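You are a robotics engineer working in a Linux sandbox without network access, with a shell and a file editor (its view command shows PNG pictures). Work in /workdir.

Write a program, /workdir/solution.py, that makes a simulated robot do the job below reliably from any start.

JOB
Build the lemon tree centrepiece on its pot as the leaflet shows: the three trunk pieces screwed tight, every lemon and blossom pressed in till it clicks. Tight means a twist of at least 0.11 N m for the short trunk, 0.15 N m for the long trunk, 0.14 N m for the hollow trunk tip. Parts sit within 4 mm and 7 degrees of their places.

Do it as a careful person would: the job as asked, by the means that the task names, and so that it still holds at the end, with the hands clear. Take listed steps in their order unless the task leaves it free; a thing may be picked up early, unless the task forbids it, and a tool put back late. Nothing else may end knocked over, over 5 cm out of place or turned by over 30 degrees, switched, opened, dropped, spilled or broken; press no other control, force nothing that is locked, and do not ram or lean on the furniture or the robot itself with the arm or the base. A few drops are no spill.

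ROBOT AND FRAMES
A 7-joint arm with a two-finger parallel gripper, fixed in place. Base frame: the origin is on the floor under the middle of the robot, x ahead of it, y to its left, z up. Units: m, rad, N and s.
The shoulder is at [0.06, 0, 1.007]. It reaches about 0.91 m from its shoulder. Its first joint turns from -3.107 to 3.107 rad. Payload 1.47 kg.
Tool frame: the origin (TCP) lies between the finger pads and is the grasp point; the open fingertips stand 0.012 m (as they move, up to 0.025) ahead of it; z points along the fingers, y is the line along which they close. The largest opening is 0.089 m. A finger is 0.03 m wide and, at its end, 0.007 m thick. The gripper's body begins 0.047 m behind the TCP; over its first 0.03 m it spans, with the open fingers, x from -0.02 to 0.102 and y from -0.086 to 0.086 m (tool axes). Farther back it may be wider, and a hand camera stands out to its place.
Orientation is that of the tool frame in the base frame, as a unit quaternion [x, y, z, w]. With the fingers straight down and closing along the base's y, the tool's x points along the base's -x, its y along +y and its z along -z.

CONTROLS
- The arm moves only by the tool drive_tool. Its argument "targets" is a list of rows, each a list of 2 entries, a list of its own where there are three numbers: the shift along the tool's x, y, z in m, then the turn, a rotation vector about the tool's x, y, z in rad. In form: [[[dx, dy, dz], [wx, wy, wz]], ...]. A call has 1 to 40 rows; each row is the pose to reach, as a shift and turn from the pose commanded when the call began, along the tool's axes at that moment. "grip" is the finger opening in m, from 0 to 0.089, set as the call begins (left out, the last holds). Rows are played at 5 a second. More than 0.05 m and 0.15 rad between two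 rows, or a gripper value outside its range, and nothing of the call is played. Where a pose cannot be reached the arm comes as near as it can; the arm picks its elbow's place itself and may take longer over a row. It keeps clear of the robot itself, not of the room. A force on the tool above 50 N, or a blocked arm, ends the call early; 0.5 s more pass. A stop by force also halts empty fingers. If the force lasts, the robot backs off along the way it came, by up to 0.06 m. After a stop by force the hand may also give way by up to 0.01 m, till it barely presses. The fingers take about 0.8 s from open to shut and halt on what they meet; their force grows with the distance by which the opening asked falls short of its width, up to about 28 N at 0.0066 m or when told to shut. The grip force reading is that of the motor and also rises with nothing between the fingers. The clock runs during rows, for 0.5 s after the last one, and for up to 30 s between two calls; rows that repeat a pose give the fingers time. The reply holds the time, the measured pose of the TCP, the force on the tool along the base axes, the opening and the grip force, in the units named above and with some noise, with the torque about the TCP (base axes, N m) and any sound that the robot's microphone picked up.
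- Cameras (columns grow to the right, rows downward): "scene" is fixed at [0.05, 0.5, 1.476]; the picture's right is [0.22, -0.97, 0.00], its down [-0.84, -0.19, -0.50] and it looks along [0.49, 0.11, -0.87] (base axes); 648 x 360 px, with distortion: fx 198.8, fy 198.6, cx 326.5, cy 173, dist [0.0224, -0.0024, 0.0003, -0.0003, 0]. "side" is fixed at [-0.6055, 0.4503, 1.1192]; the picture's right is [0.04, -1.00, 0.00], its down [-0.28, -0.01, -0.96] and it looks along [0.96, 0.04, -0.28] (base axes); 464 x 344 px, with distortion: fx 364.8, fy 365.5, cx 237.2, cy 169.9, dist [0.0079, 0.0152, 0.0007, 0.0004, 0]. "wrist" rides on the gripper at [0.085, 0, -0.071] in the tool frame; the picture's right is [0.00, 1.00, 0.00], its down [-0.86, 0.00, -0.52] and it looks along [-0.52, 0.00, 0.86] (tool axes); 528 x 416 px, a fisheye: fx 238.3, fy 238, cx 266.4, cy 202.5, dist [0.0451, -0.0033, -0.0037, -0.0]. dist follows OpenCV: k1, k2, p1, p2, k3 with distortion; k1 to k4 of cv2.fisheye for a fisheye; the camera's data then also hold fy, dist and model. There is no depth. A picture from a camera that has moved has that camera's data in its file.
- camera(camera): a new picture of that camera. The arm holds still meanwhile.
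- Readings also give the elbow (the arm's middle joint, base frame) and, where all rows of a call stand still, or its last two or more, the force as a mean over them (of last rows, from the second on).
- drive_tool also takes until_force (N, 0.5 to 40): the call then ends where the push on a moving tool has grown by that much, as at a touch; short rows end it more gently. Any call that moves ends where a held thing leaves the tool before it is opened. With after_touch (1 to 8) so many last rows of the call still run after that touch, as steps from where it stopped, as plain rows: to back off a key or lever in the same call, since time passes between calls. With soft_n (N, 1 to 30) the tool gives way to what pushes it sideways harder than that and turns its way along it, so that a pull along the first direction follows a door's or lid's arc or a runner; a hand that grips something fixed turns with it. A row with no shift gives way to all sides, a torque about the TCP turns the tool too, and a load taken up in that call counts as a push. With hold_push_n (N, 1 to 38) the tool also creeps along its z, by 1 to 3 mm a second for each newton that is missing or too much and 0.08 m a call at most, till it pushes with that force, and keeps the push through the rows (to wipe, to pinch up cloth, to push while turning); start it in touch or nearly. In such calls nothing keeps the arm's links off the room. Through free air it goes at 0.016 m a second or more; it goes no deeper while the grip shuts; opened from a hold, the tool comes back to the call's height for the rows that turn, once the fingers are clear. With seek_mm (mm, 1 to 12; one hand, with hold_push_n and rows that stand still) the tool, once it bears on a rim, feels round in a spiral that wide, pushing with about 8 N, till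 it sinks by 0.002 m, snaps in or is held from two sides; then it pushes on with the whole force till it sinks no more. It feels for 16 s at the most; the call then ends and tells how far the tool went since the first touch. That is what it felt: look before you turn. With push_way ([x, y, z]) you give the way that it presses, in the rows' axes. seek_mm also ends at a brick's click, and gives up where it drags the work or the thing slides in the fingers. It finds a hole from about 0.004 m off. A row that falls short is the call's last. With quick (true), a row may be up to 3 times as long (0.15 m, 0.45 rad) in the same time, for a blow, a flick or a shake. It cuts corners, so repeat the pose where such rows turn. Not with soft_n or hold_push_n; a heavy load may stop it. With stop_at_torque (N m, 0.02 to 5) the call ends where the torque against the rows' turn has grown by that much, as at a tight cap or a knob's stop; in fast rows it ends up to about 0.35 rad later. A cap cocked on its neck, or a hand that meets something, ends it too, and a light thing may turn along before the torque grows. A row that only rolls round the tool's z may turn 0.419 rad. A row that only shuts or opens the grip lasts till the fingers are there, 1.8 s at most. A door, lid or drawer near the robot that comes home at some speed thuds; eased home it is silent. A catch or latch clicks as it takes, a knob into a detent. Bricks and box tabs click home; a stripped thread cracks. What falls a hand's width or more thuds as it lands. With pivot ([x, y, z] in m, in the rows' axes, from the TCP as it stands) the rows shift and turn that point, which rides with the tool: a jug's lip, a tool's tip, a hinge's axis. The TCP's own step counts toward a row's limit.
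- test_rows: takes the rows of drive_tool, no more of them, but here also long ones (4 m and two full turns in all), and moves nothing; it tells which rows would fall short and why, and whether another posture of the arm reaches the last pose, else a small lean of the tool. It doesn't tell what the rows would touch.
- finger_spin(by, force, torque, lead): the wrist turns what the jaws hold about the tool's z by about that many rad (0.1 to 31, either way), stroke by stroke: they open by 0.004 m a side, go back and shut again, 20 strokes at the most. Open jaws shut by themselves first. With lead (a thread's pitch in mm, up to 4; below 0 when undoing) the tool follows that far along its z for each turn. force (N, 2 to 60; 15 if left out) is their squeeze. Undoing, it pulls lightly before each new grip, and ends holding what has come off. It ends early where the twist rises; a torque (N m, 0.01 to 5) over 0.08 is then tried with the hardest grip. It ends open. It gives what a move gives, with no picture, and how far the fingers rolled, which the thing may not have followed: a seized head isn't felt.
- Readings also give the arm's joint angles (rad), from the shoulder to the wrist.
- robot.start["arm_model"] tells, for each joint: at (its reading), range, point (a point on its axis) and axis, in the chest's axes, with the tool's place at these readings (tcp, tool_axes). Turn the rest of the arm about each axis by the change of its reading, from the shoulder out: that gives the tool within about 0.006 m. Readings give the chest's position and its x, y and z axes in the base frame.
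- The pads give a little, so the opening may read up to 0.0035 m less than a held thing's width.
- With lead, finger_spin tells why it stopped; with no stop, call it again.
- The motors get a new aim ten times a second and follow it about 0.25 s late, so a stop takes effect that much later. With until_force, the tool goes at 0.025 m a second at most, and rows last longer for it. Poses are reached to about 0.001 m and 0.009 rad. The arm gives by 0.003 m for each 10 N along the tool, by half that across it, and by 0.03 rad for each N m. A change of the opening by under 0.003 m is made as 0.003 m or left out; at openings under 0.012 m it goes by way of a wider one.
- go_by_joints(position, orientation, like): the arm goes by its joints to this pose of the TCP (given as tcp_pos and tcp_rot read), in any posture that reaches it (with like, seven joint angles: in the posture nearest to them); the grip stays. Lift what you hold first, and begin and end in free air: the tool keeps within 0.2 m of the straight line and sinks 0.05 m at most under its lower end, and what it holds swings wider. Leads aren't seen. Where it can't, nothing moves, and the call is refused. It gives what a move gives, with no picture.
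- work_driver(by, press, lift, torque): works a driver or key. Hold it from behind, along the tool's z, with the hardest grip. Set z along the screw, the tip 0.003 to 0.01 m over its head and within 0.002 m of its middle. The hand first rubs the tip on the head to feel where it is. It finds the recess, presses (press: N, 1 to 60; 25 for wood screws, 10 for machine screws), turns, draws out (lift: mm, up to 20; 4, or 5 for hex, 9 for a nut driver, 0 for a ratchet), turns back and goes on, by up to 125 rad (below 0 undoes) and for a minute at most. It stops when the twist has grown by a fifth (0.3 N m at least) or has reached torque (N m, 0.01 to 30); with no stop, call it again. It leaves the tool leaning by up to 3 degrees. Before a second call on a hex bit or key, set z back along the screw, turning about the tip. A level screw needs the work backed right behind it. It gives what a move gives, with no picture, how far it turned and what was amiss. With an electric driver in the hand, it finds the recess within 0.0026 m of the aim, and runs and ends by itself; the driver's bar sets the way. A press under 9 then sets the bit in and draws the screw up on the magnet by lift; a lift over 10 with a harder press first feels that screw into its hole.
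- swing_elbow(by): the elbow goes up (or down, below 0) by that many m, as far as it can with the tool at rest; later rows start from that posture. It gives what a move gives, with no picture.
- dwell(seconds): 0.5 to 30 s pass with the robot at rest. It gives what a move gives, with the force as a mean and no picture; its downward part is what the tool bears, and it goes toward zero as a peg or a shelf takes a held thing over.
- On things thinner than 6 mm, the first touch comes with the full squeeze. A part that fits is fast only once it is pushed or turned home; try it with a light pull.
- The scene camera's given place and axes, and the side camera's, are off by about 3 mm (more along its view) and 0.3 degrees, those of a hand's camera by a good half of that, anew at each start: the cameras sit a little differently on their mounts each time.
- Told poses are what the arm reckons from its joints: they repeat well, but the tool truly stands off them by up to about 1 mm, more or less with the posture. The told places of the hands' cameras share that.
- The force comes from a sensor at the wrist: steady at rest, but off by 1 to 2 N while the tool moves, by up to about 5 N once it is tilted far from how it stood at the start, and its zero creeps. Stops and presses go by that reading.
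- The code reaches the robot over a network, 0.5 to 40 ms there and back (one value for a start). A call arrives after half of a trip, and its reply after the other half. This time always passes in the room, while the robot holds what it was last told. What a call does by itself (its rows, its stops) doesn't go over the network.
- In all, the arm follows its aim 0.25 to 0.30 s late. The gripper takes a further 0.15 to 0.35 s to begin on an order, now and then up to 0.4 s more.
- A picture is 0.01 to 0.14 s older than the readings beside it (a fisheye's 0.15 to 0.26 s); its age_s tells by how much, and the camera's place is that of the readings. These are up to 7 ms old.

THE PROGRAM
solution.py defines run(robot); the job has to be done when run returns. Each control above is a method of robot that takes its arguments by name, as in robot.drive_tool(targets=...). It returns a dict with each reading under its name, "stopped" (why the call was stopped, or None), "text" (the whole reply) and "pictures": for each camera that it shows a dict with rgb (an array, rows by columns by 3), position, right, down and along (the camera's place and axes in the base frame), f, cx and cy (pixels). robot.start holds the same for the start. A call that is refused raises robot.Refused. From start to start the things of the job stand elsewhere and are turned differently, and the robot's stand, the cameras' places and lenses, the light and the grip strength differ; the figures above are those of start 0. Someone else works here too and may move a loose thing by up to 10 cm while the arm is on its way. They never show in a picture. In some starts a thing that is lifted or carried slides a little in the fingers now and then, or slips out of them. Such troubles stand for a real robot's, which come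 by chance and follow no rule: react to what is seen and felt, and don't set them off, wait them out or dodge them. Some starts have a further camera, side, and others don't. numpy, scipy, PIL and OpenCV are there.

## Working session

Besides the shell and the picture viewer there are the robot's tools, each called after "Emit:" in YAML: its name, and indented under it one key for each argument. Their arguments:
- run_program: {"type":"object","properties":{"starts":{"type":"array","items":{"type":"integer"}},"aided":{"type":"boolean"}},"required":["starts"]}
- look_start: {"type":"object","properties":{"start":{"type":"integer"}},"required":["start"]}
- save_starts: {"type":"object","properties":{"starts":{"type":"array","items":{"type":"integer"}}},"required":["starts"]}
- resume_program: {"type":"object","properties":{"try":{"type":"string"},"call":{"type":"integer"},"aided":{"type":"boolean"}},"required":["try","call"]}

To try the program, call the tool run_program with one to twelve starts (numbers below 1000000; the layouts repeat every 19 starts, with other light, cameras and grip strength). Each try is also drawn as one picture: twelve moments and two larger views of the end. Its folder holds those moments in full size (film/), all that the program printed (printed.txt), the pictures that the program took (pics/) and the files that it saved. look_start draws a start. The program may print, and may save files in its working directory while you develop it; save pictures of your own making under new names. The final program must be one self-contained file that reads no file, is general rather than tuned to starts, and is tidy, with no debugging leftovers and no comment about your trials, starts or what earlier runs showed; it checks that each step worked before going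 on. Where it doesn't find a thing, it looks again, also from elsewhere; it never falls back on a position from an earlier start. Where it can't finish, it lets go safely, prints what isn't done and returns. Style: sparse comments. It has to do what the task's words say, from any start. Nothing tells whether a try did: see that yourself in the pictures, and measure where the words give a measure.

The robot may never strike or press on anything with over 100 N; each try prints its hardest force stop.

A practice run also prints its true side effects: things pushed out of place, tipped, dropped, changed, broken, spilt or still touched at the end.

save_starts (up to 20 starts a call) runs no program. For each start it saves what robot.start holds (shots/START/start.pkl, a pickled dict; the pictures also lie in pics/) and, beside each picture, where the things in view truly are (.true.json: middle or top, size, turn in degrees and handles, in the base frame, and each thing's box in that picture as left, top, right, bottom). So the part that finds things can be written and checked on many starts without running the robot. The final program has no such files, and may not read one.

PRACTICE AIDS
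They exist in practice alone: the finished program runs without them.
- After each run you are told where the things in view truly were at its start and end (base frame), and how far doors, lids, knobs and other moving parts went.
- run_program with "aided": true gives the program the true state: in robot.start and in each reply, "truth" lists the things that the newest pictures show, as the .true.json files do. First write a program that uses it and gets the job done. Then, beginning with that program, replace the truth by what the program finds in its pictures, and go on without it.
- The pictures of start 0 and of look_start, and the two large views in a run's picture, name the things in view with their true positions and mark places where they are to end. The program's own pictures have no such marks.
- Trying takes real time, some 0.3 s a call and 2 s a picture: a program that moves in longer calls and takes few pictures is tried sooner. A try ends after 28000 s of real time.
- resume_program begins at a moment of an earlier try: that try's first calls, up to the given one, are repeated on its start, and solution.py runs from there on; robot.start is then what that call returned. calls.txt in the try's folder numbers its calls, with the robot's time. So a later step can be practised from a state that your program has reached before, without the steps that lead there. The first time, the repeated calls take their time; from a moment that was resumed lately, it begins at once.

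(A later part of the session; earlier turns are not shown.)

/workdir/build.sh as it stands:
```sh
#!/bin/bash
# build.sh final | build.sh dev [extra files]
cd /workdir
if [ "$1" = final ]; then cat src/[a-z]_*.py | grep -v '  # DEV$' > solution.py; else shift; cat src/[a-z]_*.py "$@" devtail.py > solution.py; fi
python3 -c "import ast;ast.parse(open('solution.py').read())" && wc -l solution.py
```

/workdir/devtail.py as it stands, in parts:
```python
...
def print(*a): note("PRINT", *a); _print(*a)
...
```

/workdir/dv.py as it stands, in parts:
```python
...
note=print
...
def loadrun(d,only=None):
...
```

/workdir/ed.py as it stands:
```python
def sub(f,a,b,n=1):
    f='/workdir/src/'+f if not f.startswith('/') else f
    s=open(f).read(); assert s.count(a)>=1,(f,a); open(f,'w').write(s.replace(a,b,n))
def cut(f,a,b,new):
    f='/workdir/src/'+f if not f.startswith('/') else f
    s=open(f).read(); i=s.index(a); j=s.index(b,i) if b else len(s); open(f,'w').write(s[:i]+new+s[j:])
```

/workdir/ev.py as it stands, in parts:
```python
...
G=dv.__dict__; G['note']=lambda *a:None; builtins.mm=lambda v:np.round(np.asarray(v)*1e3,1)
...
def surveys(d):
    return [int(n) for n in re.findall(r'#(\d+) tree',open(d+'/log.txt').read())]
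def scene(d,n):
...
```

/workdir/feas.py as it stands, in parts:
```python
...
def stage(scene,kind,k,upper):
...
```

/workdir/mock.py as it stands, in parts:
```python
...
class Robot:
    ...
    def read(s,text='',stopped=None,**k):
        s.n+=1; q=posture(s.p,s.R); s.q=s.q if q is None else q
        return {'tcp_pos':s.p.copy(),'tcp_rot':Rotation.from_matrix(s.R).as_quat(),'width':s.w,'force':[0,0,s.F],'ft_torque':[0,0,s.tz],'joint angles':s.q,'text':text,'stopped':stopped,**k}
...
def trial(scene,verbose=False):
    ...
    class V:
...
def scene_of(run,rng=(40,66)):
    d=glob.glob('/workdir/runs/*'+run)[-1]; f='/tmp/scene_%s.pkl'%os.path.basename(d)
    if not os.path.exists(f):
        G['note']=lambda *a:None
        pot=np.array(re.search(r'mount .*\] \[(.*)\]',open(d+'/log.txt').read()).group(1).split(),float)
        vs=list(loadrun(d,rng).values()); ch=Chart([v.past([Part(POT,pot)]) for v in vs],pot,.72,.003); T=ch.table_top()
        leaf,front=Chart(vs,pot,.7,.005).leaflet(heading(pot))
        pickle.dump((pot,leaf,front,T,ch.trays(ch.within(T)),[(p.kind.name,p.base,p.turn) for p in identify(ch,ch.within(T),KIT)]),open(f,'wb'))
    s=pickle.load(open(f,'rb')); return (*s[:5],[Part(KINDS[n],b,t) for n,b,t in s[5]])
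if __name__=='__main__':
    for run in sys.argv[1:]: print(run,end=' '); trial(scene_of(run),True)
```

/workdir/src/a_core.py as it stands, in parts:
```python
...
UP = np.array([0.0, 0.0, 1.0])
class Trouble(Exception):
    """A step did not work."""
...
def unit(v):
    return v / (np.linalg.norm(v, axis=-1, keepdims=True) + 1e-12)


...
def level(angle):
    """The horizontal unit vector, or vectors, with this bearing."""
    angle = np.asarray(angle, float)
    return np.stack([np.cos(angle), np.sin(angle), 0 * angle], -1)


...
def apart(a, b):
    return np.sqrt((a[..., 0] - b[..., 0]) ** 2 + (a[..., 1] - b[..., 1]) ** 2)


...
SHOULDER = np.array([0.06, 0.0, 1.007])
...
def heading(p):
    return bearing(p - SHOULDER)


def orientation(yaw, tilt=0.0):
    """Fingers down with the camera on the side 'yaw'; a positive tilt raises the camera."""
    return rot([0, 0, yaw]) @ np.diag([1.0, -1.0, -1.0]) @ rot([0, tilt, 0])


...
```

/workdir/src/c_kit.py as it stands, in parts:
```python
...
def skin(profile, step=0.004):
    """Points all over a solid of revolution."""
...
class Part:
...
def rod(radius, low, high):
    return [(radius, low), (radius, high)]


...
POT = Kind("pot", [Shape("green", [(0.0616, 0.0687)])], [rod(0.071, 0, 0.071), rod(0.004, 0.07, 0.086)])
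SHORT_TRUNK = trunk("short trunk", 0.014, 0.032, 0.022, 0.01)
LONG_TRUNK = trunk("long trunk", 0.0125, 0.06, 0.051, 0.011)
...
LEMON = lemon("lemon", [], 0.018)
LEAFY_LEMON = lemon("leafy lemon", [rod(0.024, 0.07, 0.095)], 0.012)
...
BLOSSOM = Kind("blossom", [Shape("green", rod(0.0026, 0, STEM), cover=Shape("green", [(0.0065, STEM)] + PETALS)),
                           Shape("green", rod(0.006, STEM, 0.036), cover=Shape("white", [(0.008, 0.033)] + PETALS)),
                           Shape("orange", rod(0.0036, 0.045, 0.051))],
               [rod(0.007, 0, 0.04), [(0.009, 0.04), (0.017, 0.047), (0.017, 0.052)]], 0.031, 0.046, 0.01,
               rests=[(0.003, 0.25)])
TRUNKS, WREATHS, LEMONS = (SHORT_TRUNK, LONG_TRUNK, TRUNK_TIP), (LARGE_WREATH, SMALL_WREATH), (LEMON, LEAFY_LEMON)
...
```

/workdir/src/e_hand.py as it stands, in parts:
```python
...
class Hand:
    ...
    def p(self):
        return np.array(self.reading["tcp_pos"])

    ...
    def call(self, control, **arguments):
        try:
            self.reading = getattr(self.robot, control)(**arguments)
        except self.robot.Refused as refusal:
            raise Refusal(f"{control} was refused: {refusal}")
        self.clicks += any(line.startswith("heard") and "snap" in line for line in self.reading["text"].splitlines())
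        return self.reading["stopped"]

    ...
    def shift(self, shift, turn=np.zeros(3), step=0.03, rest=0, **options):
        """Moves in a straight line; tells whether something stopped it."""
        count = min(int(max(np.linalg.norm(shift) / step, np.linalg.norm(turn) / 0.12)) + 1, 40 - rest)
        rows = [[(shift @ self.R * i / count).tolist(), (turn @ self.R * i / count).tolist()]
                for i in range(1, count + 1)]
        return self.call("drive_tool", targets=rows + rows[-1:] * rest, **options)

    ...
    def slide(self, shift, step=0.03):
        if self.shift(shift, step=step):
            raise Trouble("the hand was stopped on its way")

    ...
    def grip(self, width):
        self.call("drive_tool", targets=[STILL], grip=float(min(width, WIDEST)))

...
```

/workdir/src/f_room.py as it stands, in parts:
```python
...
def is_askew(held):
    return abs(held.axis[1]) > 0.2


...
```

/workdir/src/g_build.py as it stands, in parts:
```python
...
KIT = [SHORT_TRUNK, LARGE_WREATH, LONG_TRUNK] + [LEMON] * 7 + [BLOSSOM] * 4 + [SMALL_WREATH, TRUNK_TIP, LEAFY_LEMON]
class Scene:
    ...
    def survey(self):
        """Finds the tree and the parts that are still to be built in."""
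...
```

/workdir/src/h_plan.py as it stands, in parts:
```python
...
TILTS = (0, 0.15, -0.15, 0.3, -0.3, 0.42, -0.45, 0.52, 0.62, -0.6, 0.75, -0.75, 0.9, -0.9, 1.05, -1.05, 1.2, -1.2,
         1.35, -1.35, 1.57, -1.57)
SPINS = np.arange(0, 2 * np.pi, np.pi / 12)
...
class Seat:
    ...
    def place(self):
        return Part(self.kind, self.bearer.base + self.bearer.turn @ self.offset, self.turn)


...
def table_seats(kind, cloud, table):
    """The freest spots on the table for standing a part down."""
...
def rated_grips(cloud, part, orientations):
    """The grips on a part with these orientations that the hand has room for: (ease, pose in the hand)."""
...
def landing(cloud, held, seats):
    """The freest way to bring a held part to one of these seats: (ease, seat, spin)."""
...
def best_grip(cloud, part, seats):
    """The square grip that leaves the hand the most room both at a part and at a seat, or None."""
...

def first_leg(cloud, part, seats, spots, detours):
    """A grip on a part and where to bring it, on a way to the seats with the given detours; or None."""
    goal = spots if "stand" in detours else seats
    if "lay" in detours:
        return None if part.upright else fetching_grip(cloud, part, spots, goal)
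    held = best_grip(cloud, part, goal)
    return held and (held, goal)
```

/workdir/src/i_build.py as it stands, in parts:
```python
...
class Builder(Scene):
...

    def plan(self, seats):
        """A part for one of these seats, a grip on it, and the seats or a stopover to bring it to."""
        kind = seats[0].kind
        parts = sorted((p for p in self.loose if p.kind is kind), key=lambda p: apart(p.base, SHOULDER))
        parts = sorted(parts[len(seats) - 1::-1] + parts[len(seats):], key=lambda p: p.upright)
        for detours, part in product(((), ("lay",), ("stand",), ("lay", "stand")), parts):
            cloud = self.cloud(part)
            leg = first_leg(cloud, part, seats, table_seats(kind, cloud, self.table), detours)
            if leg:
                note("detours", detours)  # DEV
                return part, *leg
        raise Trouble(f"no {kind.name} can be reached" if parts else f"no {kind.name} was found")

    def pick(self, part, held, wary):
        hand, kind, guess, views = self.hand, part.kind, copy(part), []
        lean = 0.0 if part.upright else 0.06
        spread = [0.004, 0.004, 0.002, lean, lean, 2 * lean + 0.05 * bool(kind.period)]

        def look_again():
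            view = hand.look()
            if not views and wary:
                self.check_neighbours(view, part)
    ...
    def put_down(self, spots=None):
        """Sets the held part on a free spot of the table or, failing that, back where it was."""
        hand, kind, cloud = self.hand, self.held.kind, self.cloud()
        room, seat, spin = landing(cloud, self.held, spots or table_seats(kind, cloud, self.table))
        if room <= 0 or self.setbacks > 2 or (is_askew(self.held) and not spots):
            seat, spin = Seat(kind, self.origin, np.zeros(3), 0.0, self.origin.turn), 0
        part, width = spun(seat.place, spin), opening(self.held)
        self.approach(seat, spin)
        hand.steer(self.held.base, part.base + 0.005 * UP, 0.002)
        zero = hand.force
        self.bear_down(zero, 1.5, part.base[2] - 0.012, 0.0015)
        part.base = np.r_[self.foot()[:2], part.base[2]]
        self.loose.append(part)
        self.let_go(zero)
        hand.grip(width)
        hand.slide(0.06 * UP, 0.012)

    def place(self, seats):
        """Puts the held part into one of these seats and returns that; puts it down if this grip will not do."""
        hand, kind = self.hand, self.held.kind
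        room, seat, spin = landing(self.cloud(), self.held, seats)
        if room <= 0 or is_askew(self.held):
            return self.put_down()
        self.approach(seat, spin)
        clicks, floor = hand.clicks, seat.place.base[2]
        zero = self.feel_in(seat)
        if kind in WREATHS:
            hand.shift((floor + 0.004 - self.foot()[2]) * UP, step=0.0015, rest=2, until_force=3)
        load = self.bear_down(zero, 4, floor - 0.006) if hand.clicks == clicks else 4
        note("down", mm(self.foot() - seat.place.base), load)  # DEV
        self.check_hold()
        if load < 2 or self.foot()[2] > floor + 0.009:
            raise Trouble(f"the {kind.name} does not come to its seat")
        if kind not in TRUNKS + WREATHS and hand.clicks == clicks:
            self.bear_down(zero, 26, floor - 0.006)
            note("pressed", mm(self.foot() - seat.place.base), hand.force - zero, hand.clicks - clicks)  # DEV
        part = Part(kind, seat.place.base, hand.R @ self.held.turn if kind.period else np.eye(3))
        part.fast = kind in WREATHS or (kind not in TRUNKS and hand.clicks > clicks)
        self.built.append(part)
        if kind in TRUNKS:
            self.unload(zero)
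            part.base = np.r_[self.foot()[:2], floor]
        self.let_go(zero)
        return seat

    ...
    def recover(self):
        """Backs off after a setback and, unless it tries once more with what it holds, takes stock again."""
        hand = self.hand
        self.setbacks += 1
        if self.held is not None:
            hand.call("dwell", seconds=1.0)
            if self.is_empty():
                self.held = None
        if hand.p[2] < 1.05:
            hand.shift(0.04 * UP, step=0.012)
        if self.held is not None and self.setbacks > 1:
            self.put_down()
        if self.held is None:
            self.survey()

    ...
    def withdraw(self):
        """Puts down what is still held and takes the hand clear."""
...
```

```bash
cd /workdir && rm /tmp/scene_023*; cat > /tmp/a.py <<'E'
from ed import *
sub('/workdir/mock.py','''        vs=list(loadrun(d,rng).values());''','''        import ev; vs=ev.scene(d,ev.surveys(d)[0])[0];''')
sub('/workdir/mock.py','''    for run in sys.argv[1:]: print(run,end=' '); trial(scene_of(run),True)''','''    for run,sc in [(r,scene_of(r)) for r in sys.argv[1:]]: print(run,end=' '); trial(sc,True)''')
sub('h_plan.py','''def first_leg(''','''def gets_shut_in(cloud, part, pot):
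    """Whether the grown tree will keep the hand from a part."""
    cloud = np.r_[cloud, pot.base + skin(rod(0.08, 0.1, 0.3), 0.01)]
    return not any(rated_grips(cloud, part, [orientation(spin, tilt) for spin in SPINS]) for tilt in TILTS[:11])


def first_leg(''')
sub('i_build.py','''        parts = sorted(parts[len(seats) - 1::-1] + parts[len(seats):], key=lambda p: p.upright)
''','''        parts = sorted(parts[len(seats) - 1::-1] + parts[len(seats):],
                       key=lambda p: p.upright and not gets_shut_in(self.cloud(p), p, self.built[0]))
''')
E
python3 -c "exec(open('/tmp/a.py').read())"; (time python3 mock.py 021_start43 023_start46 023_start47 018_start32 > /tmp/f1 2>&1 & python3 mock.py 023_start48 023_start49 023_start50 018_start36 > /tmp/f2 2>&1; wait); cat /tmp/f1 /tmp/f2
```

```text
021_start43 Setback: no lemon can be reached
Setback: no lemon can be reached
Setback: no lemon can be reached
Setback: no lemon can be reached
Setback: no lemon can be reached
Setback: no lemon can be reached
Setback: no lemon can be reached
Setback: no lemon can be reached
Setback: no lemon can be reached
Setback: no lemon can be reached
FAIL no lemon can be reached at 16 calls 537 looks 111 48s sh1.31/-0.00 la1.38/0.00 lo1.52/-0.00 le1.49/-0.00 le1.39/-0.00 le1.30/-0.00 le1.06/-0.00 bl0.40/0.30 bl0.39/0.30 bl0.27/0.30 bl1.33/-0.00* bl0.23/0.30 sm1.38/0.00 tr1.18/-0.15 le1.33/-0.00 le1.37/-0.00
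023_start46 ok calls 568 looks 117 20s sh1.04/-0.00 la0.82/-0.52 lo1.45/-0.00 le1.31/-0.00 le1.33/-0.00 le1.16/-0.00 le1.07/-0.00 bl0.40/0.30 bl0.38/0.30 bl0.27/0.30 bl0.24/0.30 sm1.37/-0.00 tr1.33/-0.00 le1.12/-0.30 le1.06/-0.30 le1.21/-0.00 le1.32/-0.15
023_start47 ok calls 561 looks 117 21s sh1.34/-0.00 la0.92/-0.42 lo1.52/-0.00 le1.35/-0.00 le1.32/-0.00 le1.28/-0.00 le1.07/-0.00 bl0.40/0.30 bl0.36/0.30 bl0.27/0.30 bl0.23/0.30 sm1.37/-0.00 tr1.33/-0.00 le1.31/-0.15 le1.41/-0.00 le0.87/-0.30 le1.05/-0.42
018_start32 ok calls 569 looks 117 16s sh1.33/-0.00 la1.38/-0.00 lo1.34/-0.00 le1.40/-0.00 le1.26/-0.00 le1.24/-0.00 le1.11/-0.00 bl0.41/0.30 bl0.35/0.30 bl0.30/0.30 bl0.22/0.30 sm1.38/-0.00 tr1.33/-0.00 le0.33/-0.75 le1.38/-0.00 le1.22/-0.00 le0.81/-0.62
Traceback (most recent call last):
  File "/workdir/mock.py", line 60, in <module>
    for run,sc in [(r,scene_of(r)) for r in sys.argv[1:]]: print(run,end=' '); trial(sc,True)
                      ~~~~~~~~^^^
  File "/workdir/mock.py", line 55, in scene_of
    import ev; vs=ev.scene(d,ev.surveys(d)[0])[0]; ch=Chart([v.past([Part(POT,pot)]) for v in vs],pot,.72,.003); T=ch.table_top()
                             ~~~~~~~~~~~~~^^^
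IndexError: list index out of range
real	1m52.555s
user	1m52.124s
sys	0m0.103s
```

```bash
cd /workdir && cat > /tmp/b.py <<'E'
import sys; sys.argv=['x','1']
from feas import *
sc=scene_of('021_start43'); print(sc[0])
B,part,seats,cloud=stage(sc,LEMON,2,1)
for p in sc[5]:
    if p.kind is LEMON:
        c=np.concatenate([B.fixed]+[q.points for q in sc[5] if q is not p]); print(p.base,apart(p.base,SHOULDER),gets_shut_in(c,p,Part(POT,sc[0])))
part=max((p for p in sc[5] if p.kind is LEMON),key=lambda p:p.base[0])
for t in TILTS[:14]:
    g=rated_grips(cloud,part,[orientation(s,t) for s in SPINS]); c2=np.r_[B.fixed,sc[0]+skin(rod(.08,.1,.3),.01)]
    print(t,[round(e,2) for e,_ in g],[round(e,2) for e,_ in rated_grips(c2,part,[orientation(s,t) for s in SPINS])])
E
python3 -c "exec(open('/tmp/b.py').read())"; python3 mock.py 023_start48 023_start49 023_start50
```

```text
[0.6141 0.1098 0.7372]
[0.4064 0.1771 0.7374] 0.38908197996672894 False
[0.3974 0.3431 0.7387] 0.4811634645318986 False
[0.482  0.1773 0.738 ] 0.45768603220310133 False
[0.4749 0.0409 0.7379] 0.4169244188290723 False
[0.7612 0.1538 0.7385] 0.7179167195294232 True
[0.4733 0.2876 0.7436] 0.5035457302450677 False
[0.4132 0.5244 0.7384] 0.6322465483486114 False
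0 [] []
0.15 [] []
-0.15 [] []
0.3 [] []
-0.3 [] []
0.42 [] []
-0.45 [] []
0.52 [] []
0.62 [] []
-0.6 [] []
0.75 [] []
-0.75 [] []
0.9 [] []
-0.9 [] []
023_start48 ok calls 567 looks 117 32s sh1.34/-0.00 la1.23/-0.15 lo1.52/-0.00 le1.48/-0.00 le1.36/-0.00 le1.35/-0.00 le0.89/-0.00 bl0.40/0.30 bl0.40/0.30 bl0.26/0.30 bl0.23/0.30 sm1.38/0.00 tr1.33/-0.00 le1.28/-0.15 le1.26/-0.15 le1.04/-0.15 le1.45/-0.00
023_start49 ok calls 564 looks 117 30s sh1.25/-0.00 la1.22/-0.15 lo1.52/-0.00 le1.35/-0.00 le1.33/-0.00 le1.33/-0.00 le1.01/-0.00 bl0.40/0.30 bl0.39/0.30 bl0.25/0.30 bl0.24/0.30 sm1.38/0.00 tr1.33/-0.00 le1.28/-0.15 le1.44/-0.00 le1.03/0.15 le1.06/-0.42
023_start50 ok calls 566 looks 117 23s sh1.34/-0.00 la1.38/0.00 lo1.44/-0.00 le1.40/-0.00 le1.39/-0.00 le1.25/-0.00 le1.09/-0.00 bl0.41/0.30 bl0.37/0.30 bl0.29/0.30 bl0.22/0.30 sm1.38/0.00 tr1.33/-0.00 le1.12/-0.30 le1.20/-0.15 le1.05/-0.15 le1.44/-0.00
```

```bash
cd /workdir && cat > /tmp/a.py <<'E'
from ed import *
sub('h_plan.py','skin(rod(0.08, 0.1, 0.3), 0.01)','skin(rod(0.08, 0.1, 0.27), 0.01)')
cut('i_build.py','    def plan(self','    def pick(self','''    def free_spots(self, kind, cloud):
        pot = self.built[0].base
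        return table_seats(kind, np.r_[cloud, np.linspace(pot, pot + 0.3 * level(heading(pot)), 60)], self.table)

    def plan(self, seats):
        """A part, a grip on it, and where to bring it: to these seats, or to a stopover."""
        kind = seats[0].kind
        if kind is SHORT_TRUNK or kind is LONG_TRUNK:
            for part in (p for p in self.loose if p.kind not in KIT[:3] and p.upright):
                cloud = self.cloud(part)
                if gets_shut_in(cloud, part, self.built[0]):
                    if leg := first_leg(cloud, part, seats, self.free_spots(part.kind, cloud), ("stand",)):
                        return part, *leg
        parts = sorted((p for p in self.loose if p.kind is kind), key=lambda p: apart(p.base, SHOULDER))
        parts = sorted(parts[len(seats) - 1::-1] + parts[len(seats):], key=lambda p: p.upright)
        for detours, part in product(((), ("lay",), ("stand",), ("lay", "stand")), parts):
            cloud = self.cloud(part)
            if leg := first_leg(cloud, part, seats, self.free_spots(kind, cloud), detours):
                note("detours", detours)  # DEV
                return part, *leg
        raise Trouble(f"no {kind.name} can be reached" if parts else f"no {kind.name} was found")

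''')
sub('i_build.py','spots or table_seats(kind, cloud, self.table))','spots or self.free_spots(kind, cloud))')
sub('i_build.py','''                    if self.held is not None:
                        seat = self.place(seats)
''','''                    if self.held is not None:
                        seat = self.place(seats)
''')
sub('i_build.py','''        room, seat, spin = landing(self.cloud(), self.held, seats)
        if room <= 0 or is_askew(self.held):''','''        room, seat, spin = landing(self.cloud(), self.held, seats)
        if room <= 0 or is_askew(self.held) or kind is not seat.kind:''')
E
python3 -c "exec(open('/tmp/a.py').read())"; (time python3 mock.py 021_start43 023_start46 018_start32 > /tmp/f1 2>&1 & python3 mock.py 021_start38 021_start42 023_start48 > /tmp/f2 2>&1; wait); cat /tmp/f1 /tmp/f2
```

```text
021_start43 ok calls 615 looks 129 29s le1.35/-0.15* tr1.24/-0.15* sh1.31/-0.00 la1.38/0.00 lo1.52/-0.00 le1.49/-0.00 le1.39/-0.00 le1.30/-0.00 le1.06/-0.00 bl0.38/0.30 bl0.39/0.30 bl0.27/0.30 bl0.24/0.30 sm1.38/0.00 tr1.33/-0.00 le1.33/-0.00 le1.42/-0.00 le1.20/-0.00 le1.32/-0.15
023_start46 ok calls 568 looks 117 27s sh1.04/-0.00 la0.82/-0.52 lo1.45/-0.00 le1.31/-0.00 le1.33/-0.00 le1.16/-0.00 le1.07/-0.00 bl0.40/0.30 bl0.38/0.30 bl0.27/0.30 bl0.24/0.30 sm1.37/-0.00 tr1.33/-0.00 le1.12/-0.30 le1.06/-0.30 le1.21/-0.00 le1.32/-0.15
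018_start32 ok calls 569 looks 117 27s sh1.33/-0.00 la1.38/-0.00 lo1.34/-0.00 le1.40/-0.00 le1.26/-0.00 le1.24/-0.00 le1.11/-0.00 bl0.41/0.30 bl0.35/0.30 bl0.30/0.30 bl0.22/0.30 sm1.38/-0.00 tr1.33/-0.00 le0.33/-0.75 le1.38/-0.00 le1.22/-0.00 le0.81/-0.62
021_start38 ok calls 573 looks 117 26s sh1.33/-0.00 la1.07/-0.30 lo1.52/-0.00 le1.40/-0.00 le1.36/-0.00 le1.32/-0.00 le1.04/-0.00 bl0.39/-0.30 bl0.40/0.30 bl0.26/0.30 bl0.23/0.30 sm1.38/0.00 tr1.16/0.15 le1.46/-0.00 le1.33/-0.00 le1.20/-0.00 le1.19/-0.30
021_start42 ok calls 616 looks 129 28s le1.49/-0.00* bl1.45/-0.00* sh1.32/-0.00 la1.38/0.00 lo1.52/-0.00 le1.41/-0.00 le1.39/-0.00 le1.27/-0.00 le1.08/-0.00 bl0.41/-0.30 bl0.37/0.30 bl0.28/0.30 bl0.22/0.30 sm1.38/0.00 tr1.13/0.15 le0.91/-0.42 le1.21/-0.15 le1.05/-0.15 le0.81/-0.62
023_start48 ok calls 567 looks 117 26s sh1.34/-0.00 la1.23/-0.15 lo1.52/-0.00 le1.48/-0.00 le1.36/-0.00 le1.35/-0.00 le0.89/-0.00 bl0.40/0.30 bl0.40/0.30 bl0.26/0.30 bl0.23/0.30 sm1.38/0.00 tr1.33/-0.00 le1.28/-0.15 le1.26/-0.15 le1.04/-0.15 le1.45/-0.00
real	1m23.955s
user	1m5.093s
sys	0m18.087s
```

```bash
cd /workdir && cat > /tmp/a.py <<'E'
from ed import *
sub('h_plan.py','''    cloud = np.r_[cloud, pot.base + skin(rod(0.08, 0.1, 0.27), 0.01)]
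''','''    crown = rod(0.065, 0.18, 0.27) if part.kind in LEMONS else rod(0.01, 0.18, 0.24)
    cloud = np.r_[cloud, pot.base + skin(rod(0.085, 0.1, 0.18) + crown, 0.01)]
''')
E
python3 -c "exec(open('/tmp/a.py').read())"
cat > x_chaos.py <<'E'


# dev: topples a few parts first, and goes on past a lemon or blossom that fails
_survey, _mount = Builder.survey, Builder.mount
def _chaos_survey(b):
    first = b.table is None
    _survey(b)
    rng = np.random.default_rng(int(b.hand.robot.start["pictures"]["wrist"]["rgb"].sum()))
    if not first or rng.random() > CHAOS: return
    hand = b.hand
    for kind in (BLOSSOM, LEMON, [BLOSSOM, LEAFY_LEMON, LEMON][rng.integers(3)]):
        try:
            parts = [p for p in b.loose if p.kind is kind]; part = parts[rng.integers(len(parts))]
            cloud = b.cloud(part); held = best_grip(cloud, part, table_seats(kind, cloud, b.table))
            if held is None: continue
            note("CHAOS", kind.name, part.base)
            b.pick(part, held, False)
            way = unit((np.r_[b.table.mean(0), 0] - hand.p) * [1, 1, 0] + rng.normal(size=3) * [.1, .1, 0])
            hand.shift(-.015 * UP, turn=.25 * np.cross(UP, way), step=.01)
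            hand.grip(kind.width + .03); b.held = None
            hand.call("dwell", seconds=2.); hand.slide(.06 * UP)
        except Trouble as t:
            print("Setback", t); b.held = None; hand.grip(.08); hand.slide(.05 * UP)
    note("CHAOS over"); _survey(b)
def _chaos_mount(b, seats):
    try: return _mount(b, seats)
    except Trouble as t:
        if seats[0].kind in TRUNKS + WREATHS: raise
        print("SKIPPED", seats.pop().kind.name, t)
        if b.held is not None: b.held = None; b.hand.grip(.08)
Builder.survey, Builder.mount = _chaos_survey, _chaos_mount
CHAOS = 0.6
ATTEMPTS = 6
E
./build.sh dev x_chaos.py; python3 mock.py 021_start43 021_start42
```

```text
1706 solution.py
021_start43 ok calls 617 looks 129 37s le1.35/-0.15* sh1.31/-0.00 la1.38/0.00 lo1.52/-0.00 le1.49/-0.00 le1.39/-0.00 le1.30/-0.00 le1.06/-0.00 bl0.40/0.30 bl0.39/0.30 bl0.27/0.30 bl1.32/-0.00* bl0.24/0.30 sm1.38/0.00 tr1.18/-0.15 le1.33/-0.00 le1.42/-0.00 le1.20/-0.00 le1.32/-0.15
021_start42 ok calls 616 looks 129 25s le1.49/-0.00* bl1.45/-0.00* sh1.32/-0.00 la1.38/0.00 lo1.52/-0.00 le1.41/-0.00 le1.39/-0.00 le1.27/-0.00 le1.08/-0.00 bl0.41/-0.30 bl0.37/0.30 bl0.28/0.30 bl0.22/0.30 sm1.38/0.00 tr1.13/0.15 le0.91/-0.42 le1.21/-0.15 le1.05/-0.15 le0.81/-0.62
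```

```bash
cd /workdir && cat > /tmp/b.py <<'E'
from ev import *
import mock
d='/workdir/runs/023_start47'; V,built,T=scene(d,surveys(d)[-1]); G['note']=lambda *a:print(*a) if a[0]!='found' else None
B=Builder(mock.Robot()); B.built=built; L=[V[:9],V[9:]]+[V[:1]]*20
B.look_from=lambda poses: L.pop(0) if poses else []
B.survey(); print(len(B.loose)); B.look_from=None; B.withdraw(); print(B.hand.p)
E
time python3 -c "exec(open('/tmp/b.py').read())"
```

```text
tree [0.  0.  1.5] 0.5817195
leaflet [0.3169 0.7963 0.74  ] 0.7385699385933282 0.68555987
round 9 16 17 [('leafy lemon', array([154.9, 750. , 760.3]), np.float32(0.63)), ('blossom', array([455.8, 270.1, 742.2]), np.float32(0.49)), ('blossom', array([250.5, 285.7, 742.4]), np.float32(0.47)), ('blossom', array([582.2, 510.7, 742.3]), np.float32(0.29)), ('trunk tip', array([272.8, 219.9, 749.9]), np.float32(0.77))]
round 18 16 17 [('leafy lemon', array([154.1, 750. , 760.2]), np.float32(0.65)), ('blossom', array([455.8, 270.2, 742.2]), np.float32(0.49)), ('blossom', array([250.1, 287. , 742.2]), np.float32(0.48)), ('blossom', array([582.2, 510.4, 741.7]), np.float32(0.28)), ('trunk tip', array([272.8, 220. , 749.8]), np.float32(0.75))]
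16Traceback (most recent call last):
  File "<string>", line 1, in <module>
    exec(open('/tmp/b.py').read())
    ~~~~^^^^^^^^^^^^^^^^^^^^^^^^^^
  File "<string>", line 6, in <module>
  File "<string>", line 1580, in withdraw
  File "<string>", line 771, in slide
  File "<string>", line 765, in shift
  File "<string>", line 746, in call
  File "/workdir/mock.py", line 23, in drive_tool
    if B.held is not None and s.floor is not None:
       ^
NameError: name 'B' is not defined

real	0m38.104s
user	0m39.481s
sys	0m0.880s
```

Emit:
run_program:
  starts: [51,52,53,54,55,56,61,62]
  aided: true

```text
start 51: the program ran to its end; ended at 1850 s after 1313 calls; force stops 0; side effects: none; picture: runs/024_start51/film.png
truly, at the start (base frame, m): large leaf wreath middle [0.698, -0.199, 0.755], turned 178.0 degrees; small leaf wreath middle [0.576, 0.452, 0.755], turned 8.0 degrees; short trunk middle [0.367, -0.246, 0.779], turned -80.0 degrees; long trunk middle [0.466, 0.09, 0.793], turned -54.0 degrees; hollow trunk tip middle [0.609, 0.011, 0.763], turned 118.0 degrees; lemon pick middle [0.452, 0.327, 0.777], turned -16.0 degrees; lemon pick middle [0.351, 0.532, 0.783], turned -90.0 degrees; lemon pick middle [0.351, 0.458, 0.783], turned -90.0 degrees; lemon pick middle [0.345, 0.129, 0.777], turned 100.0 degrees; lemon pick middle [0.427, 0.532, 0.783], turned -90.0 degrees; lemon pick middle [0.335, 0.231, 0.777], turned 31.0 degrees; lemon pick middle [0.631, 0.641, 0.777], turned 109.0 degrees; blossom pick middle [0.466, -0.106, 0.765], turned -162.0 degrees; blossom pick middle [0.387, 0.003, 0.765], turned 160.0 degrees; blossom pick middle [0.476, -0.033, 0.765], turned 156.0 degrees; blossom pick middle [0.514, 0.041, 0.765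], turned 178.0 degrees
truly, at the end (base frame, m): large leaf wreath middle [0.515, 0.21, 0.857], turned -94.0 degrees; small leaf wreath middle [0.565, -0.201, 0.755], turned -30.0 degrees; short trunk middle [0.514, 0.21, 0.849], turned -6.0 degrees; long trunk middle [0.514, 0.21, 0.925], turned 61.0 degrees; hollow trunk tip middle [0.609, 0.011, 0.763], turned 118.0 degrees; lemon pick middle [0.519, 0.273, 0.881], turned -65.0 degrees; lemon pick middle [0.351, 0.532, 0.783], turned -90.0 degrees; lemon pick middle [0.577, 0.206, 0.881], turned -139.0 degrees; lemon pick middle [0.452, 0.215, 0.881], turned 170.0 degrees; lemon pick middle [0.427, 0.532, 0.783], turned -90.0 degrees; lemon pick middle [0.51, 0.147, 0.881], turned 176.0 degrees; lemon pick middle [0.631, 0.641, 0.777], turned 109.0 degrees; blossom pick middle [0.561, 0.157, 0.87], turned 180.0 degrees; blossom pick middle [0.462, 0.164, 0.87], turned -69.0 degrees; blossom pick middle [0.469, 0.263, 0.87], turned -163.0 degrees; blossom pick middle [0.568, 0.256, 0.87], turned -157.0 degrees
Setback: the small wreath does not come to its seat
Setback: the small wreath does not come to its seat
Setback: the small wreath is not where it was
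Setback: the small wreath does not come to its seat
Setback: the small wreath does not come to its seat
Setback: the small wreath does not go in
Stopped: the small wreath does not go in
Not done: lemon, lemon, lemon, small wreath, trunk tip, leafy lemon

start 52: the program ran to its end; ended at 2217 s after 1535 calls; force stops 0; side effects: tree lemon on the floor; tree blossom on the floor; picture: runs/024_start52/film.png
truly, at the start (base frame, m): large leaf wreath middle [0.739, -0.051, 0.755], turned 132.0 degrees; small leaf wreath middle [0.573, 0.406, 0.755], turned -41.0 degrees; short trunk middle [0.345, 0.11, 0.779], turned 114.0 degrees; long trunk middle [0.464, -0.111, 0.793], turned -112.0 degrees; hollow trunk tip middle [0.339, -0.27, 0.763], turned 165.0 degrees; lemon pick middle [0.404, 0.723, 0.777], turned -81.0 degrees; lemon pick middle [0.362, 0.524, 0.783], turned -89.0 degrees; lemon pick middle [0.315, 0.38, 0.777], turned -68.0 degrees; lemon pick middle [0.338, 0.248, 0.777], turned 176.0 degrees; lemon pick middle [0.438, 0.525, 0.783], turned -89.0 degrees; lemon pick middle [0.605, 0.549, 0.777], turned 124.0 degrees; lemon pick middle [0.44, 0.377, 0.783], turned -89.0 degrees; blossom pick middle [0.576, 0.038, 0.765], turned 69.0 degrees; blossom pick middle [0.282, 0.142, 0.765], turned 112.0 degrees; blossom pick middle [0.425, 0.036, 0.765], turned 135.0 degrees; blossom pick middle [0.409, 0.139, 0.765], turned 101.0 degrees
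truly, at the end (base frame, m): large leaf wreath middle [0.515, 0.21, 0.857], turned 170.0 degrees; small leaf wreath middle [0.573, 0.406, 0.755], turned -41.0 degrees; short trunk middle [0.514, 0.21, 0.849], turned 130.0 degrees; long trunk middle [0.514, 0.21, 0.925], turned -91.0 degrees; hollow trunk tip middle [0.339, -0.27, 0.763], turned 165.0 degrees; lemon pick middle [0.404, 0.723, 0.777], turned -81.0 degrees; lemon pick middle [0.504, 0.148, 0.881], turned 126.0 degrees; lemon pick middle [0.453, 0.221, 0.881], turned 28.0 degrees; lemon pick middle [0.194, 0.116, 0.068], turned 171.0 degrees; lemon pick middle [0.525, 0.272, 0.881], turned -172.0 degrees; lemon pick middle [0.605, 0.549, 0.777], turned 124.0 degrees; lemon pick middle [0.577, 0.199, 0.881], turned -90.0 degrees; blossom pick middle [0.576, 0.038, 0.765], turned 69.0 degrees; blossom pick middle [0.366, 0.205, 0.009], turned 114.0 degrees; blossom pick middle [0.425, 0.036, 0.765], turned 135.0 degrees; blossom pick middle [0.407, 0.135, 0.749], turned -135.0 degrees
Setback: the lemon does not go in
Setback: the lemon does not go in
Setback: the lemon does not go in
Setback: there is no free way
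Setback: there is no free way
Setback: there is no free way
Setback: there is no free way
Setback: there is no free way
Setback: there is no free way
SKIPPED blossom there is no free way
Setback: there is no free way
Setback: the table cannot be overlooked
Setback: the table cannot be overlooked
Setback: the table cannot be overlooked
Setback: the table cannot be overlooked
Setback: the table cannot be overlooked
SKIPPED blossom the table cannot be overlooked
Setback: there is no free way
Setback: the table cannot be overlooked
Setback: the table cannot be overlooked
Setback: the table cannot be overlooked
Setback: the table cannot be overlooked
Setback: the table cannot be overlooked
SKIPPED blossom the table cannot be overlooked
Setback: there is no free way
Setback: the table cannot be overlooked
Setback: the table cannot be overlooked
Setback: the table cannot be overlooked
Setback: the table cannot be overlooked
Setback: the table cannot be overlooked
SKIPPED blossom the table cannot be overlooked
Setback: there is no free way
Setback: the table cannot be overlooked
Setback: the table cannot be overlooked
Setback: the table cannot be overlooked
Setback: the table cannot be overlooked
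Setback: the table cannot be overlooked
Stopped: the table cannot be overlooked
Stopped: there is no free way
Not done: lemon, lemon, lemon, blossom, blossom, blossom, blossom, small wreath, trunk tip, leafy lemon

start 53: the program ran to its end; ended at 2770 s after 1967 calls; force stops 0; side effects: none; picture: runs/024_start53/film.png
truly, at the start (base frame, m): large leaf wreath middle [0.75, 0.208, 0.755], turned 104.0 degrees; small leaf wreath middle [0.367, 0.519, 0.755], turned -42.0 degrees; short trunk middle [0.656, 0.078, 0.779], turned 121.0 degrees; long trunk middle [0.519, 0.036, 0.793], turned -45.0 degrees; hollow trunk tip middle [0.75, -0.024, 0.763], turned 89.0 degrees; lemon pick middle [0.104, 0.602, 0.777], turned -138.0 degrees; lemon pick middle [0.226, 0.541, 0.777], turned 56.0 degrees; lemon pick middle [0.399, 0.212, 0.777], turned 82.0 degrees; lemon pick middle [0.353, 0.142, 0.777], turned -85.0 degrees; lemon pick middle [0.326, 0.635, 0.777], turned 158.0 degrees; lemon pick middle [0.429, 0.39, 0.777], turned -128.0 degrees; lemon pick middle [0.324, 0.253, 0.777], turned -171.0 degrees; blossom pick middle [0.485, -0.006, 0.765], turned -26.0 degrees; blossom pick middle [0.79, -0.096, 0.765], turned 130.0 degrees; blossom pick middle [0.697, -0.122, 0.765], turned 134.0 degrees; blossom pick middle [0.541, 0.141, 0.765], turned -35.0 degrees
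truly, at the end (base frame, m): large leaf wreath middle [0.497, 0.3, 0.857], turned 130.0 degrees; small leaf wreath middle [0.498, 0.301, 0.947], turned -49.0 degrees; short trunk middle [0.498, 0.3, 0.849], turned 135.0 degrees; long trunk middle [0.498, 0.3, 0.925], turned -84.0 degrees; hollow trunk tip middle [0.498, 0.3, 0.985], turned 102.0 degrees; lemon pick middle [0.489, 0.344, 0.971], turned 129.0 degrees; lemon pick middle [0.226, 0.541, 0.777], turned 56.0 degrees; lemon pick middle [0.538, 0.252, 0.881], turned 166.0 degrees; lemon pick middle [0.449, 0.26, 0.881], turned 180.0 degrees; lemon pick middle [0.539, 0.286, 0.971], turned -177.0 degrees; lemon pick middle [0.545, 0.341, 0.881], turned 152.0 degrees; lemon pick middle [0.456, 0.349, 0.881], turned 154.0 degrees; blossom pick middle [0.428, 0.306, 0.87], turned 133.0 degrees; blossom pick middle [0.567, 0.294, 0.87], turned -131.0 degrees; blossom pick middle [0.503, 0.37, 0.87], turned -171.0 degrees; blossom pick middle [0.492, 0.231, 0.87], turned 172.0 degrees
Setback: the lemon is not where it was
Setback: the lemon does not go in
Setback: the lemon does not go in
Setback: there is no free way
Setback: there is no free way
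Setback: there is no free way
SKIPPED lemon there is no free way
Setback: there is no free way
Setback: the table cannot be overlooked
Setback: the table cannot be overlooked
Setback: there is no free way
Setback: there is no free way
Setback: the leafy lemon does not go in
Not done: lemon

start 54: the program ran to its end; ended at 2855 s after 1902 calls; force stops 0; side effects: none; picture: runs/024_start54/film.png
truly, at the start (base frame, m): large leaf wreath middle [0.749, -0.122, 0.755], turned -5.0 degrees; small leaf wreath middle [0.658, 0.372, 0.755], turned 26.0 degrees; short trunk middle [0.662, 0.051, 0.779], turned -170.0 degrees; long trunk middle [0.565, -0.109, 0.793], turned -57.0 degrees; hollow trunk tip middle [0.579, 0.048, 0.763], turned 21.0 degrees; lemon pick middle [0.699, 0.547, 0.777], turned 126.0 degrees; lemon pick middle [0.405, 0.483, 0.777], turned -126.0 degrees; lemon pick middle [0.54, 0.674, 0.777], turned 71.0 degrees; lemon pick middle [0.485, 0.156, 0.777], turned 100.0 degrees; lemon pick middle [0.527, 0.482, 0.783], turned -90.0 degrees; lemon pick middle [0.448, 0.64, 0.777], turned 41.0 degrees; lemon pick middle [0.473, 0.03, 0.777], turned 58.0 degrees; blossom pick middle [0.484, -0.076, 0.765], turned -30.0 degrees; blossom pick middle [0.477, -0.32, 0.765], turned 167.0 degrees; blossom pick middle [0.511, -0.232, 0.765], turned -178.0 degrees; blossom pick middle [0.604, -0.016, 0.765], turned -93.0 degrees
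truly, at the end (base frame, m): large leaf wreath middle [0.614, 0.161, 0.857], turned -1.0 degrees; small leaf wreath middle [0.613, 0.16, 0.947], turned 29.0 degrees; short trunk middle [0.614, 0.16, 0.849], turned -114.0 degrees; long trunk middle [0.614, 0.16, 0.925], turned -42.0 degrees; hollow trunk tip middle [0.614, 0.16, 0.985], turned 162.0 degrees; lemon pick middle [0.635, 0.121, 0.971], turned -56.0 degrees; lemon pick middle [0.615, 0.223, 0.881], turned -112.0 degrees; lemon pick middle [0.57, 0.161, 0.971], turned 26.0 degrees; lemon pick middle [0.612, 0.098, 0.881], turned -143.0 degrees; lemon pick middle [0.632, 0.592, 0.762], turned -6.0 degrees; lemon pick middle [0.677, 0.159, 0.881], turned -159.0 degrees; lemon pick middle [0.551, 0.162, 0.881], turned -124.0 degrees; blossom pick middle [0.563, 0.112, 0.87], turned -166.0 degrees; blossom pick middle [0.662, 0.11, 0.87], turned 77.0 degrees; blossom pick middle [0.566, 0.211, 0.87], turned -103.0 degrees; blossom pick middle [0.665, 0.209, 0.87], turned -94.0 degrees
Setback the blossom is not where it was
Setback the leafy lemon is not where it was
Setback: there is no free way
Setback: there is no free way
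Setback: no lemon was found
Setback: the lemon is not where it was
Setback: the lemon is not where it was
Setback: there is no free way
Setback: the lemon is not where it was
Setback: the lemon is not where it was
SKIPPED lemon the lemon is not where it was
Setback: the leafy lemon is not where it was
Setback: no leafy lemon can be reached
Setback: the hand met something
Setback: no leafy lemon can be reached
Setback: no leafy lemon can be reached
Setback: no leafy lemon can be reached
SKIPPED leafy lemon no leafy lemon can be reached
Not done: lemon, leafy lemon

start 55: the program ran to its end; ended at 3414 s after 2448 calls; force stops 0; side effects: none; picture: runs/024_start55/film.png
truly, at the start (base frame, m): large leaf wreath middle [0.406, -0.63, 0.755], turned 115.0 degrees; small leaf wreath middle [0.587, -0.233, 0.755], turned -149.0 degrees; short trunk middle [0.512, -0.36, 0.779], turned -125.0 degrees; long trunk middle [0.146, -0.314, 0.793], turned -113.0 degrees; hollow trunk tip middle [0.177, -0.408, 0.763], turned 153.0 degrees; lemon pick middle [0.57, 0.159, 0.777], turned 79.0 degrees; lemon pick middle [0.483, -0.014, 0.783], turned -135.0 degrees; lemon pick middle [0.43, -0.066, 0.783], turned -135.0 degrees; lemon pick middle [0.294, -0.146, 0.777], turned 28.0 degrees; lemon pick middle [0.713, 0.064, 0.777], turned -68.0 degrees; lemon pick middle [0.277, -0.252, 0.777], turned 90.0 degrees; lemon pick middle [0.728, -0.044, 0.777], turned 171.0 degrees; blossom pick middle [0.099, -0.559, 0.765], turned -149.0 degrees; blossom pick middle [-0.046, -0.609, 0.765], turned 78.0 degrees; blossom pick middle [0.239, -0.439, 0.765], turned -148.0 degrees; blossom pick middle [0.203, -0.755, 0.765], turned 127.0 degrees
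truly, at the end (base frame, m): large leaf wreath middle [0.371, -0.356, 0.857], turned 126.0 degrees; small leaf wreath middle [0.371, -0.357, 0.947], turned -145.0 degrees; short trunk middle [0.371, -0.356, 0.849], turned -125.0 degrees; long trunk middle [0.371, -0.356, 0.925], turned -109.0 degrees; hollow trunk tip middle [0.371, -0.356, 0.985], turned 163.0 degrees; lemon pick middle [0.334, -0.305, 0.881], turned 157.0 degrees; lemon pick middle [0.408, -0.407, 0.881], turned 156.0 degrees; lemon pick middle [0.422, -0.32, 0.881], turned -100.0 degrees; lemon pick middle [0.32, -0.393, 0.881], turned -103.0 degrees; lemon pick middle [0.353, -0.397, 0.971], turned -137.0 degrees; lemon pick middle [0.346, -0.321, 0.971], turned -174.0 degrees; lemon pick middle [0.415, -0.352, 0.971], turned 166.0 degrees; blossom pick middle [0.441, -0.367, 0.87], turned -158.0 degrees; blossom pick middle [0.302, -0.345, 0.87], turned -78.0 degrees; blossom pick middle [0.36, -0.425, 0.87], turned 24.0 degrees; blossom pick middle [0.383, -0.287, 0.87], turned -8.0 degrees
Setback: the blossom does not go in
Setback: the lemon does not go in
Setback: the small wreath is not where it was
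Setback: the leafy lemon does not go in
Setback: the leafy lemon does not go in
Setback: there is no free way
Setback: there is no free way
Setback: there is no free way
Setback: there is no free way
SKIPPED leafy lemon there is no free way
Not done: leafy lemon

start 56: the program ran to its end; ended at 2224 s after 1527 calls; force stops 0; side effects: none; picture: runs/024_start56/film.png
truly, at the start (base frame, m): large leaf wreath middle [0.683, -0.253, 0.755], turned -93.0 degrees; small leaf wreath middle [0.64, 0.164, 0.755], turned 3.0 degrees; short trunk middle [0.514, -0.135, 0.779], turned 114.0 degrees; long trunk middle [0.495, -0.299, 0.793], turned -96.0 degrees; hollow trunk tip middle [0.674, -0.03, 0.763], turned -130.0 degrees; lemon pick middle [0.582, 0.375, 0.777], turned -109.0 degrees; lemon pick middle [0.443, 0.006, 0.777], turned 89.0 degrees; lemon pick middle [0.447, -0.063, 0.777], turned 84.0 degrees; lemon pick middle [0.458, 0.508, 0.777], turned -168.0 degrees; lemon pick middle [0.345, 0.392, 0.777], turned 66.0 degrees; lemon pick middle [0.561, 0.293, 0.777], turned -146.0 degrees; lemon pick middle [0.434, 0.082, 0.777], turned 36.0 degrees; blossom pick middle [0.442, -0.137, 0.765], turned 100.0 degrees; blossom pick middle [0.471, -0.227, 0.765], turned -162.0 degrees; blossom pick middle [0.353, -0.206, 0.765], turned -120.0 degrees; blossom pick middle [0.454, -0.353, 0.765], turned 82.0 degrees
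truly, at the end (base frame, m): large leaf wreath middle [0.564, 0.01, 0.857], turned -91.0 degrees; small leaf wreath middle [0.564, 0.01, 0.947], turned -90.0 degrees; short trunk middle [0.564, 0.01, 0.849], turned 129.0 degrees; long trunk middle [0.564, 0.01, 0.925], turned -15.0 degrees; hollow trunk tip middle [0.564, 0.01, 0.985], turned -131.0 degrees; lemon pick middle [0.52, 0.01, 0.971], turned -139.0 degrees; lemon pick middle [0.586, 0.048, 0.971], turned 103.0 degrees; lemon pick middle [0.562, -0.053, 0.881], turned 142.0 degrees; lemon pick middle [0.586, -0.028, 0.971], turned 101.0 degrees; lemon pick middle [0.565, 0.073, 0.881], turned 155.0 degrees; lemon pick middle [0.626, 0.009, 0.881], turned -177.0 degrees; lemon pick middle [0.501, 0.012, 0.881], turned 49.0 degrees; blossom pick middle [0.515, 0.061, 0.87], turned -5.0 degrees; blossom pick middle [0.612, -0.041, 0.87], turned 92.0 degrees; blossom pick middle [0.513, -0.038, 0.87], turned 43.0 degrees; blossom pick middle [0.614, 0.058, 0.87], turned 36.0 degrees
Setback: the trunk tip does not come tight
Setback: the lemon is not where it was
The lemon tree is built.

start 61: the program ran to its end; ended at 2131 s after 1447 calls; force stops 0; side effects: none; picture: runs/024_start61/film.png
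truly, at the start (base frame, m): large leaf wreath middle [0.679, -0.227, 0.755], turned 73.0 degrees; small leaf wreath middle [0.697, 0.303, 0.755], turned -163.0 degrees; short trunk middle [0.462, -0.058, 0.779], turned -40.0 degrees; long trunk middle [0.552, -0.07, 0.793], turned -117.0 degrees; hollow trunk tip middle [0.497, 0.16, 0.763], turned 47.0 degrees; lemon pick middle [0.451, 0.506, 0.783], turned -90.0 degrees; lemon pick middle [0.472, 0.611, 0.777], turned 67.0 degrees; lemon pick middle [0.722, 0.43, 0.777], turned -171.0 degrees; lemon pick middle [0.372, 0.429, 0.777], turned 65.0 degrees; lemon pick middle [0.527, 0.432, 0.783], turned -90.0 degrees; lemon pick middle [0.611, 0.503, 0.777], turned 152.0 degrees; lemon pick middle [0.745, 0.183, 0.777], turned -17.0 degrees; blossom pick middle [0.435, 0.033, 0.765], turned -72.0 degrees; blossom pick middle [0.421, -0.129, 0.765], turned 28.0 degrees; blossom pick middle [0.584, -0.002, 0.765], turned -17.0 degrees; blossom pick middle [0.659, -0.075, 0.765], turned 91.0 degrees
truly, at the end (base frame, m): large leaf wreath middle [0.613, 0.11, 0.857], turned 82.0 degrees; small leaf wreath middle [0.614, 0.111, 0.947], turned 142.0 degrees; short trunk middle [0.614, 0.11, 0.849], turned 35.0 degrees; long trunk middle [0.614, 0.11, 0.925], turned -112.0 degrees; hollow trunk tip middle [0.614, 0.11, 0.985], turned -108.0 degrees; lemon pick middle [0.622, 0.173, 0.881], turned -69.0 degrees; lemon pick middle [0.571, 0.117, 0.971], turned 15.0 degrees; lemon pick middle [0.631, 0.07, 0.971], turned -12.0 degrees; lemon pick middle [0.551, 0.119, 0.881], turned -138.0 degrees; lemon pick middle [0.604, 0.048, 0.881], turned 142.0 degrees; lemon pick middle [0.64, 0.146, 0.971], turned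 176.0 degrees; lemon pick middle [0.676, 0.102, 0.881], turned -10.0 degrees; blossom pick middle [0.557, 0.068, 0.87], turned 99.0 degrees; blossom pick middle [0.571, 0.166, 0.87], turned -26.0 degrees; blossom pick middle [0.655, 0.054, 0.87], turned 125.0 degrees; blossom pick middle [0.669, 0.152, 0.87], turned 38.0 degrees
Setback: the lemon is not where it was
Setback: the trunk tip is not where it was
Setback: the trunk tip is not where it was
The lemon tree is built.

start 62: the program ran to its end; ended at 3353 s after 2162 calls; force stops 0; side effects: none; picture: runs/024_start62/film.png
truly, at the start (base frame, m): large leaf wreath middle [0.694, -0.235, 0.755], turned -50.0 degrees; small leaf wreath middle [0.664, 0.273, 0.755], turned 173.0 degrees; short trunk middle [0.634, 0.01, 0.779], turned 167.0 degrees; long trunk middle [0.407, -0.058, 0.793], turned -100.0 degrees; hollow trunk tip middle [0.781, 0.035, 0.763], turned 85.0 degrees; lemon pick middle [0.405, 0.177, 0.777], turned 133.0 degrees; lemon pick middle [0.397, 0.343, 0.777], turned 121.0 degrees; lemon pick middle [0.481, 0.177, 0.777], turned 81.0 degrees; lemon pick middle [0.473, 0.287, 0.783], turned -88.0 degrees; lemon pick middle [0.413, 0.524, 0.777], turned -102.0 degrees; lemon pick middle [0.475, 0.041, 0.777], turned 1.0 degrees; lemon pick middle [0.761, 0.153, 0.777], turned -58.0 degrees; blossom pick middle [0.534, -0.113, 0.765], turned -161.0 degrees; blossom pick middle [0.412, -0.323, 0.765], turned 98.0 degrees; blossom pick middle [0.731, 0.043, 0.765], turned -117.0 degrees; blossom pick middle [0.516, -0.04, 0.765], turned 133.0 degrees
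truly, at the end (base frame, m): large leaf wreath middle [0.615, 0.111, 0.857], turned -2.0 degrees; small leaf wreath middle [0.615, 0.111, 0.947], turned 145.0 degrees; short trunk middle [0.614, 0.11, 0.849], turned -104.0 degrees; long trunk middle [0.614, 0.11, 0.925], turned -97.0 degrees; hollow trunk tip middle [0.614, 0.11, 0.985], turned 77.0 degrees; lemon pick middle [0.552, 0.113, 0.881], turned -109.0 degrees; lemon pick middle [0.571, 0.114, 0.971], turned 132.0 degrees; lemon pick middle [0.617, 0.174, 0.881], turned 4.0 degrees; lemon pick middle [0.678, 0.108, 0.881], turned -109.0 degrees; lemon pick middle [0.64, 0.147, 0.971], turned -46.0 degrees; lemon pick middle [0.612, 0.048, 0.881], turned 58.0 degrees; lemon pick middle [0.634, 0.071, 0.971], turned -123.0 degrees; blossom pick middle [0.662, 0.059, 0.87], turned -176.0 degrees; blossom pick middle [0.567, 0.162, 0.87], turned -129.0 degrees; blossom pick middle [0.666, 0.158, 0.87], turned -104.0 degrees; blossom pick middle [0.504, 0.011, 0.749], turned 48.0 degrees
Setback: the large wreath is not where it was
Setback: the large wreath is not where it was
Setback: the hand met something
Setback: the hand met something
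Setback: the hand met something
Setback: the hand met something
Setback: the hand met something
Setback: the hand met something
SKIPPED blossom the hand met something
Setback: no leafy lemon was found
Setback: there is no free way
Setback: there is no free way
Setback: there is no free way
Setback: there is no free way
Setback: there is no free way
SKIPPED leafy lemon there is no free way
Not done: blossom, leafy lemon
```

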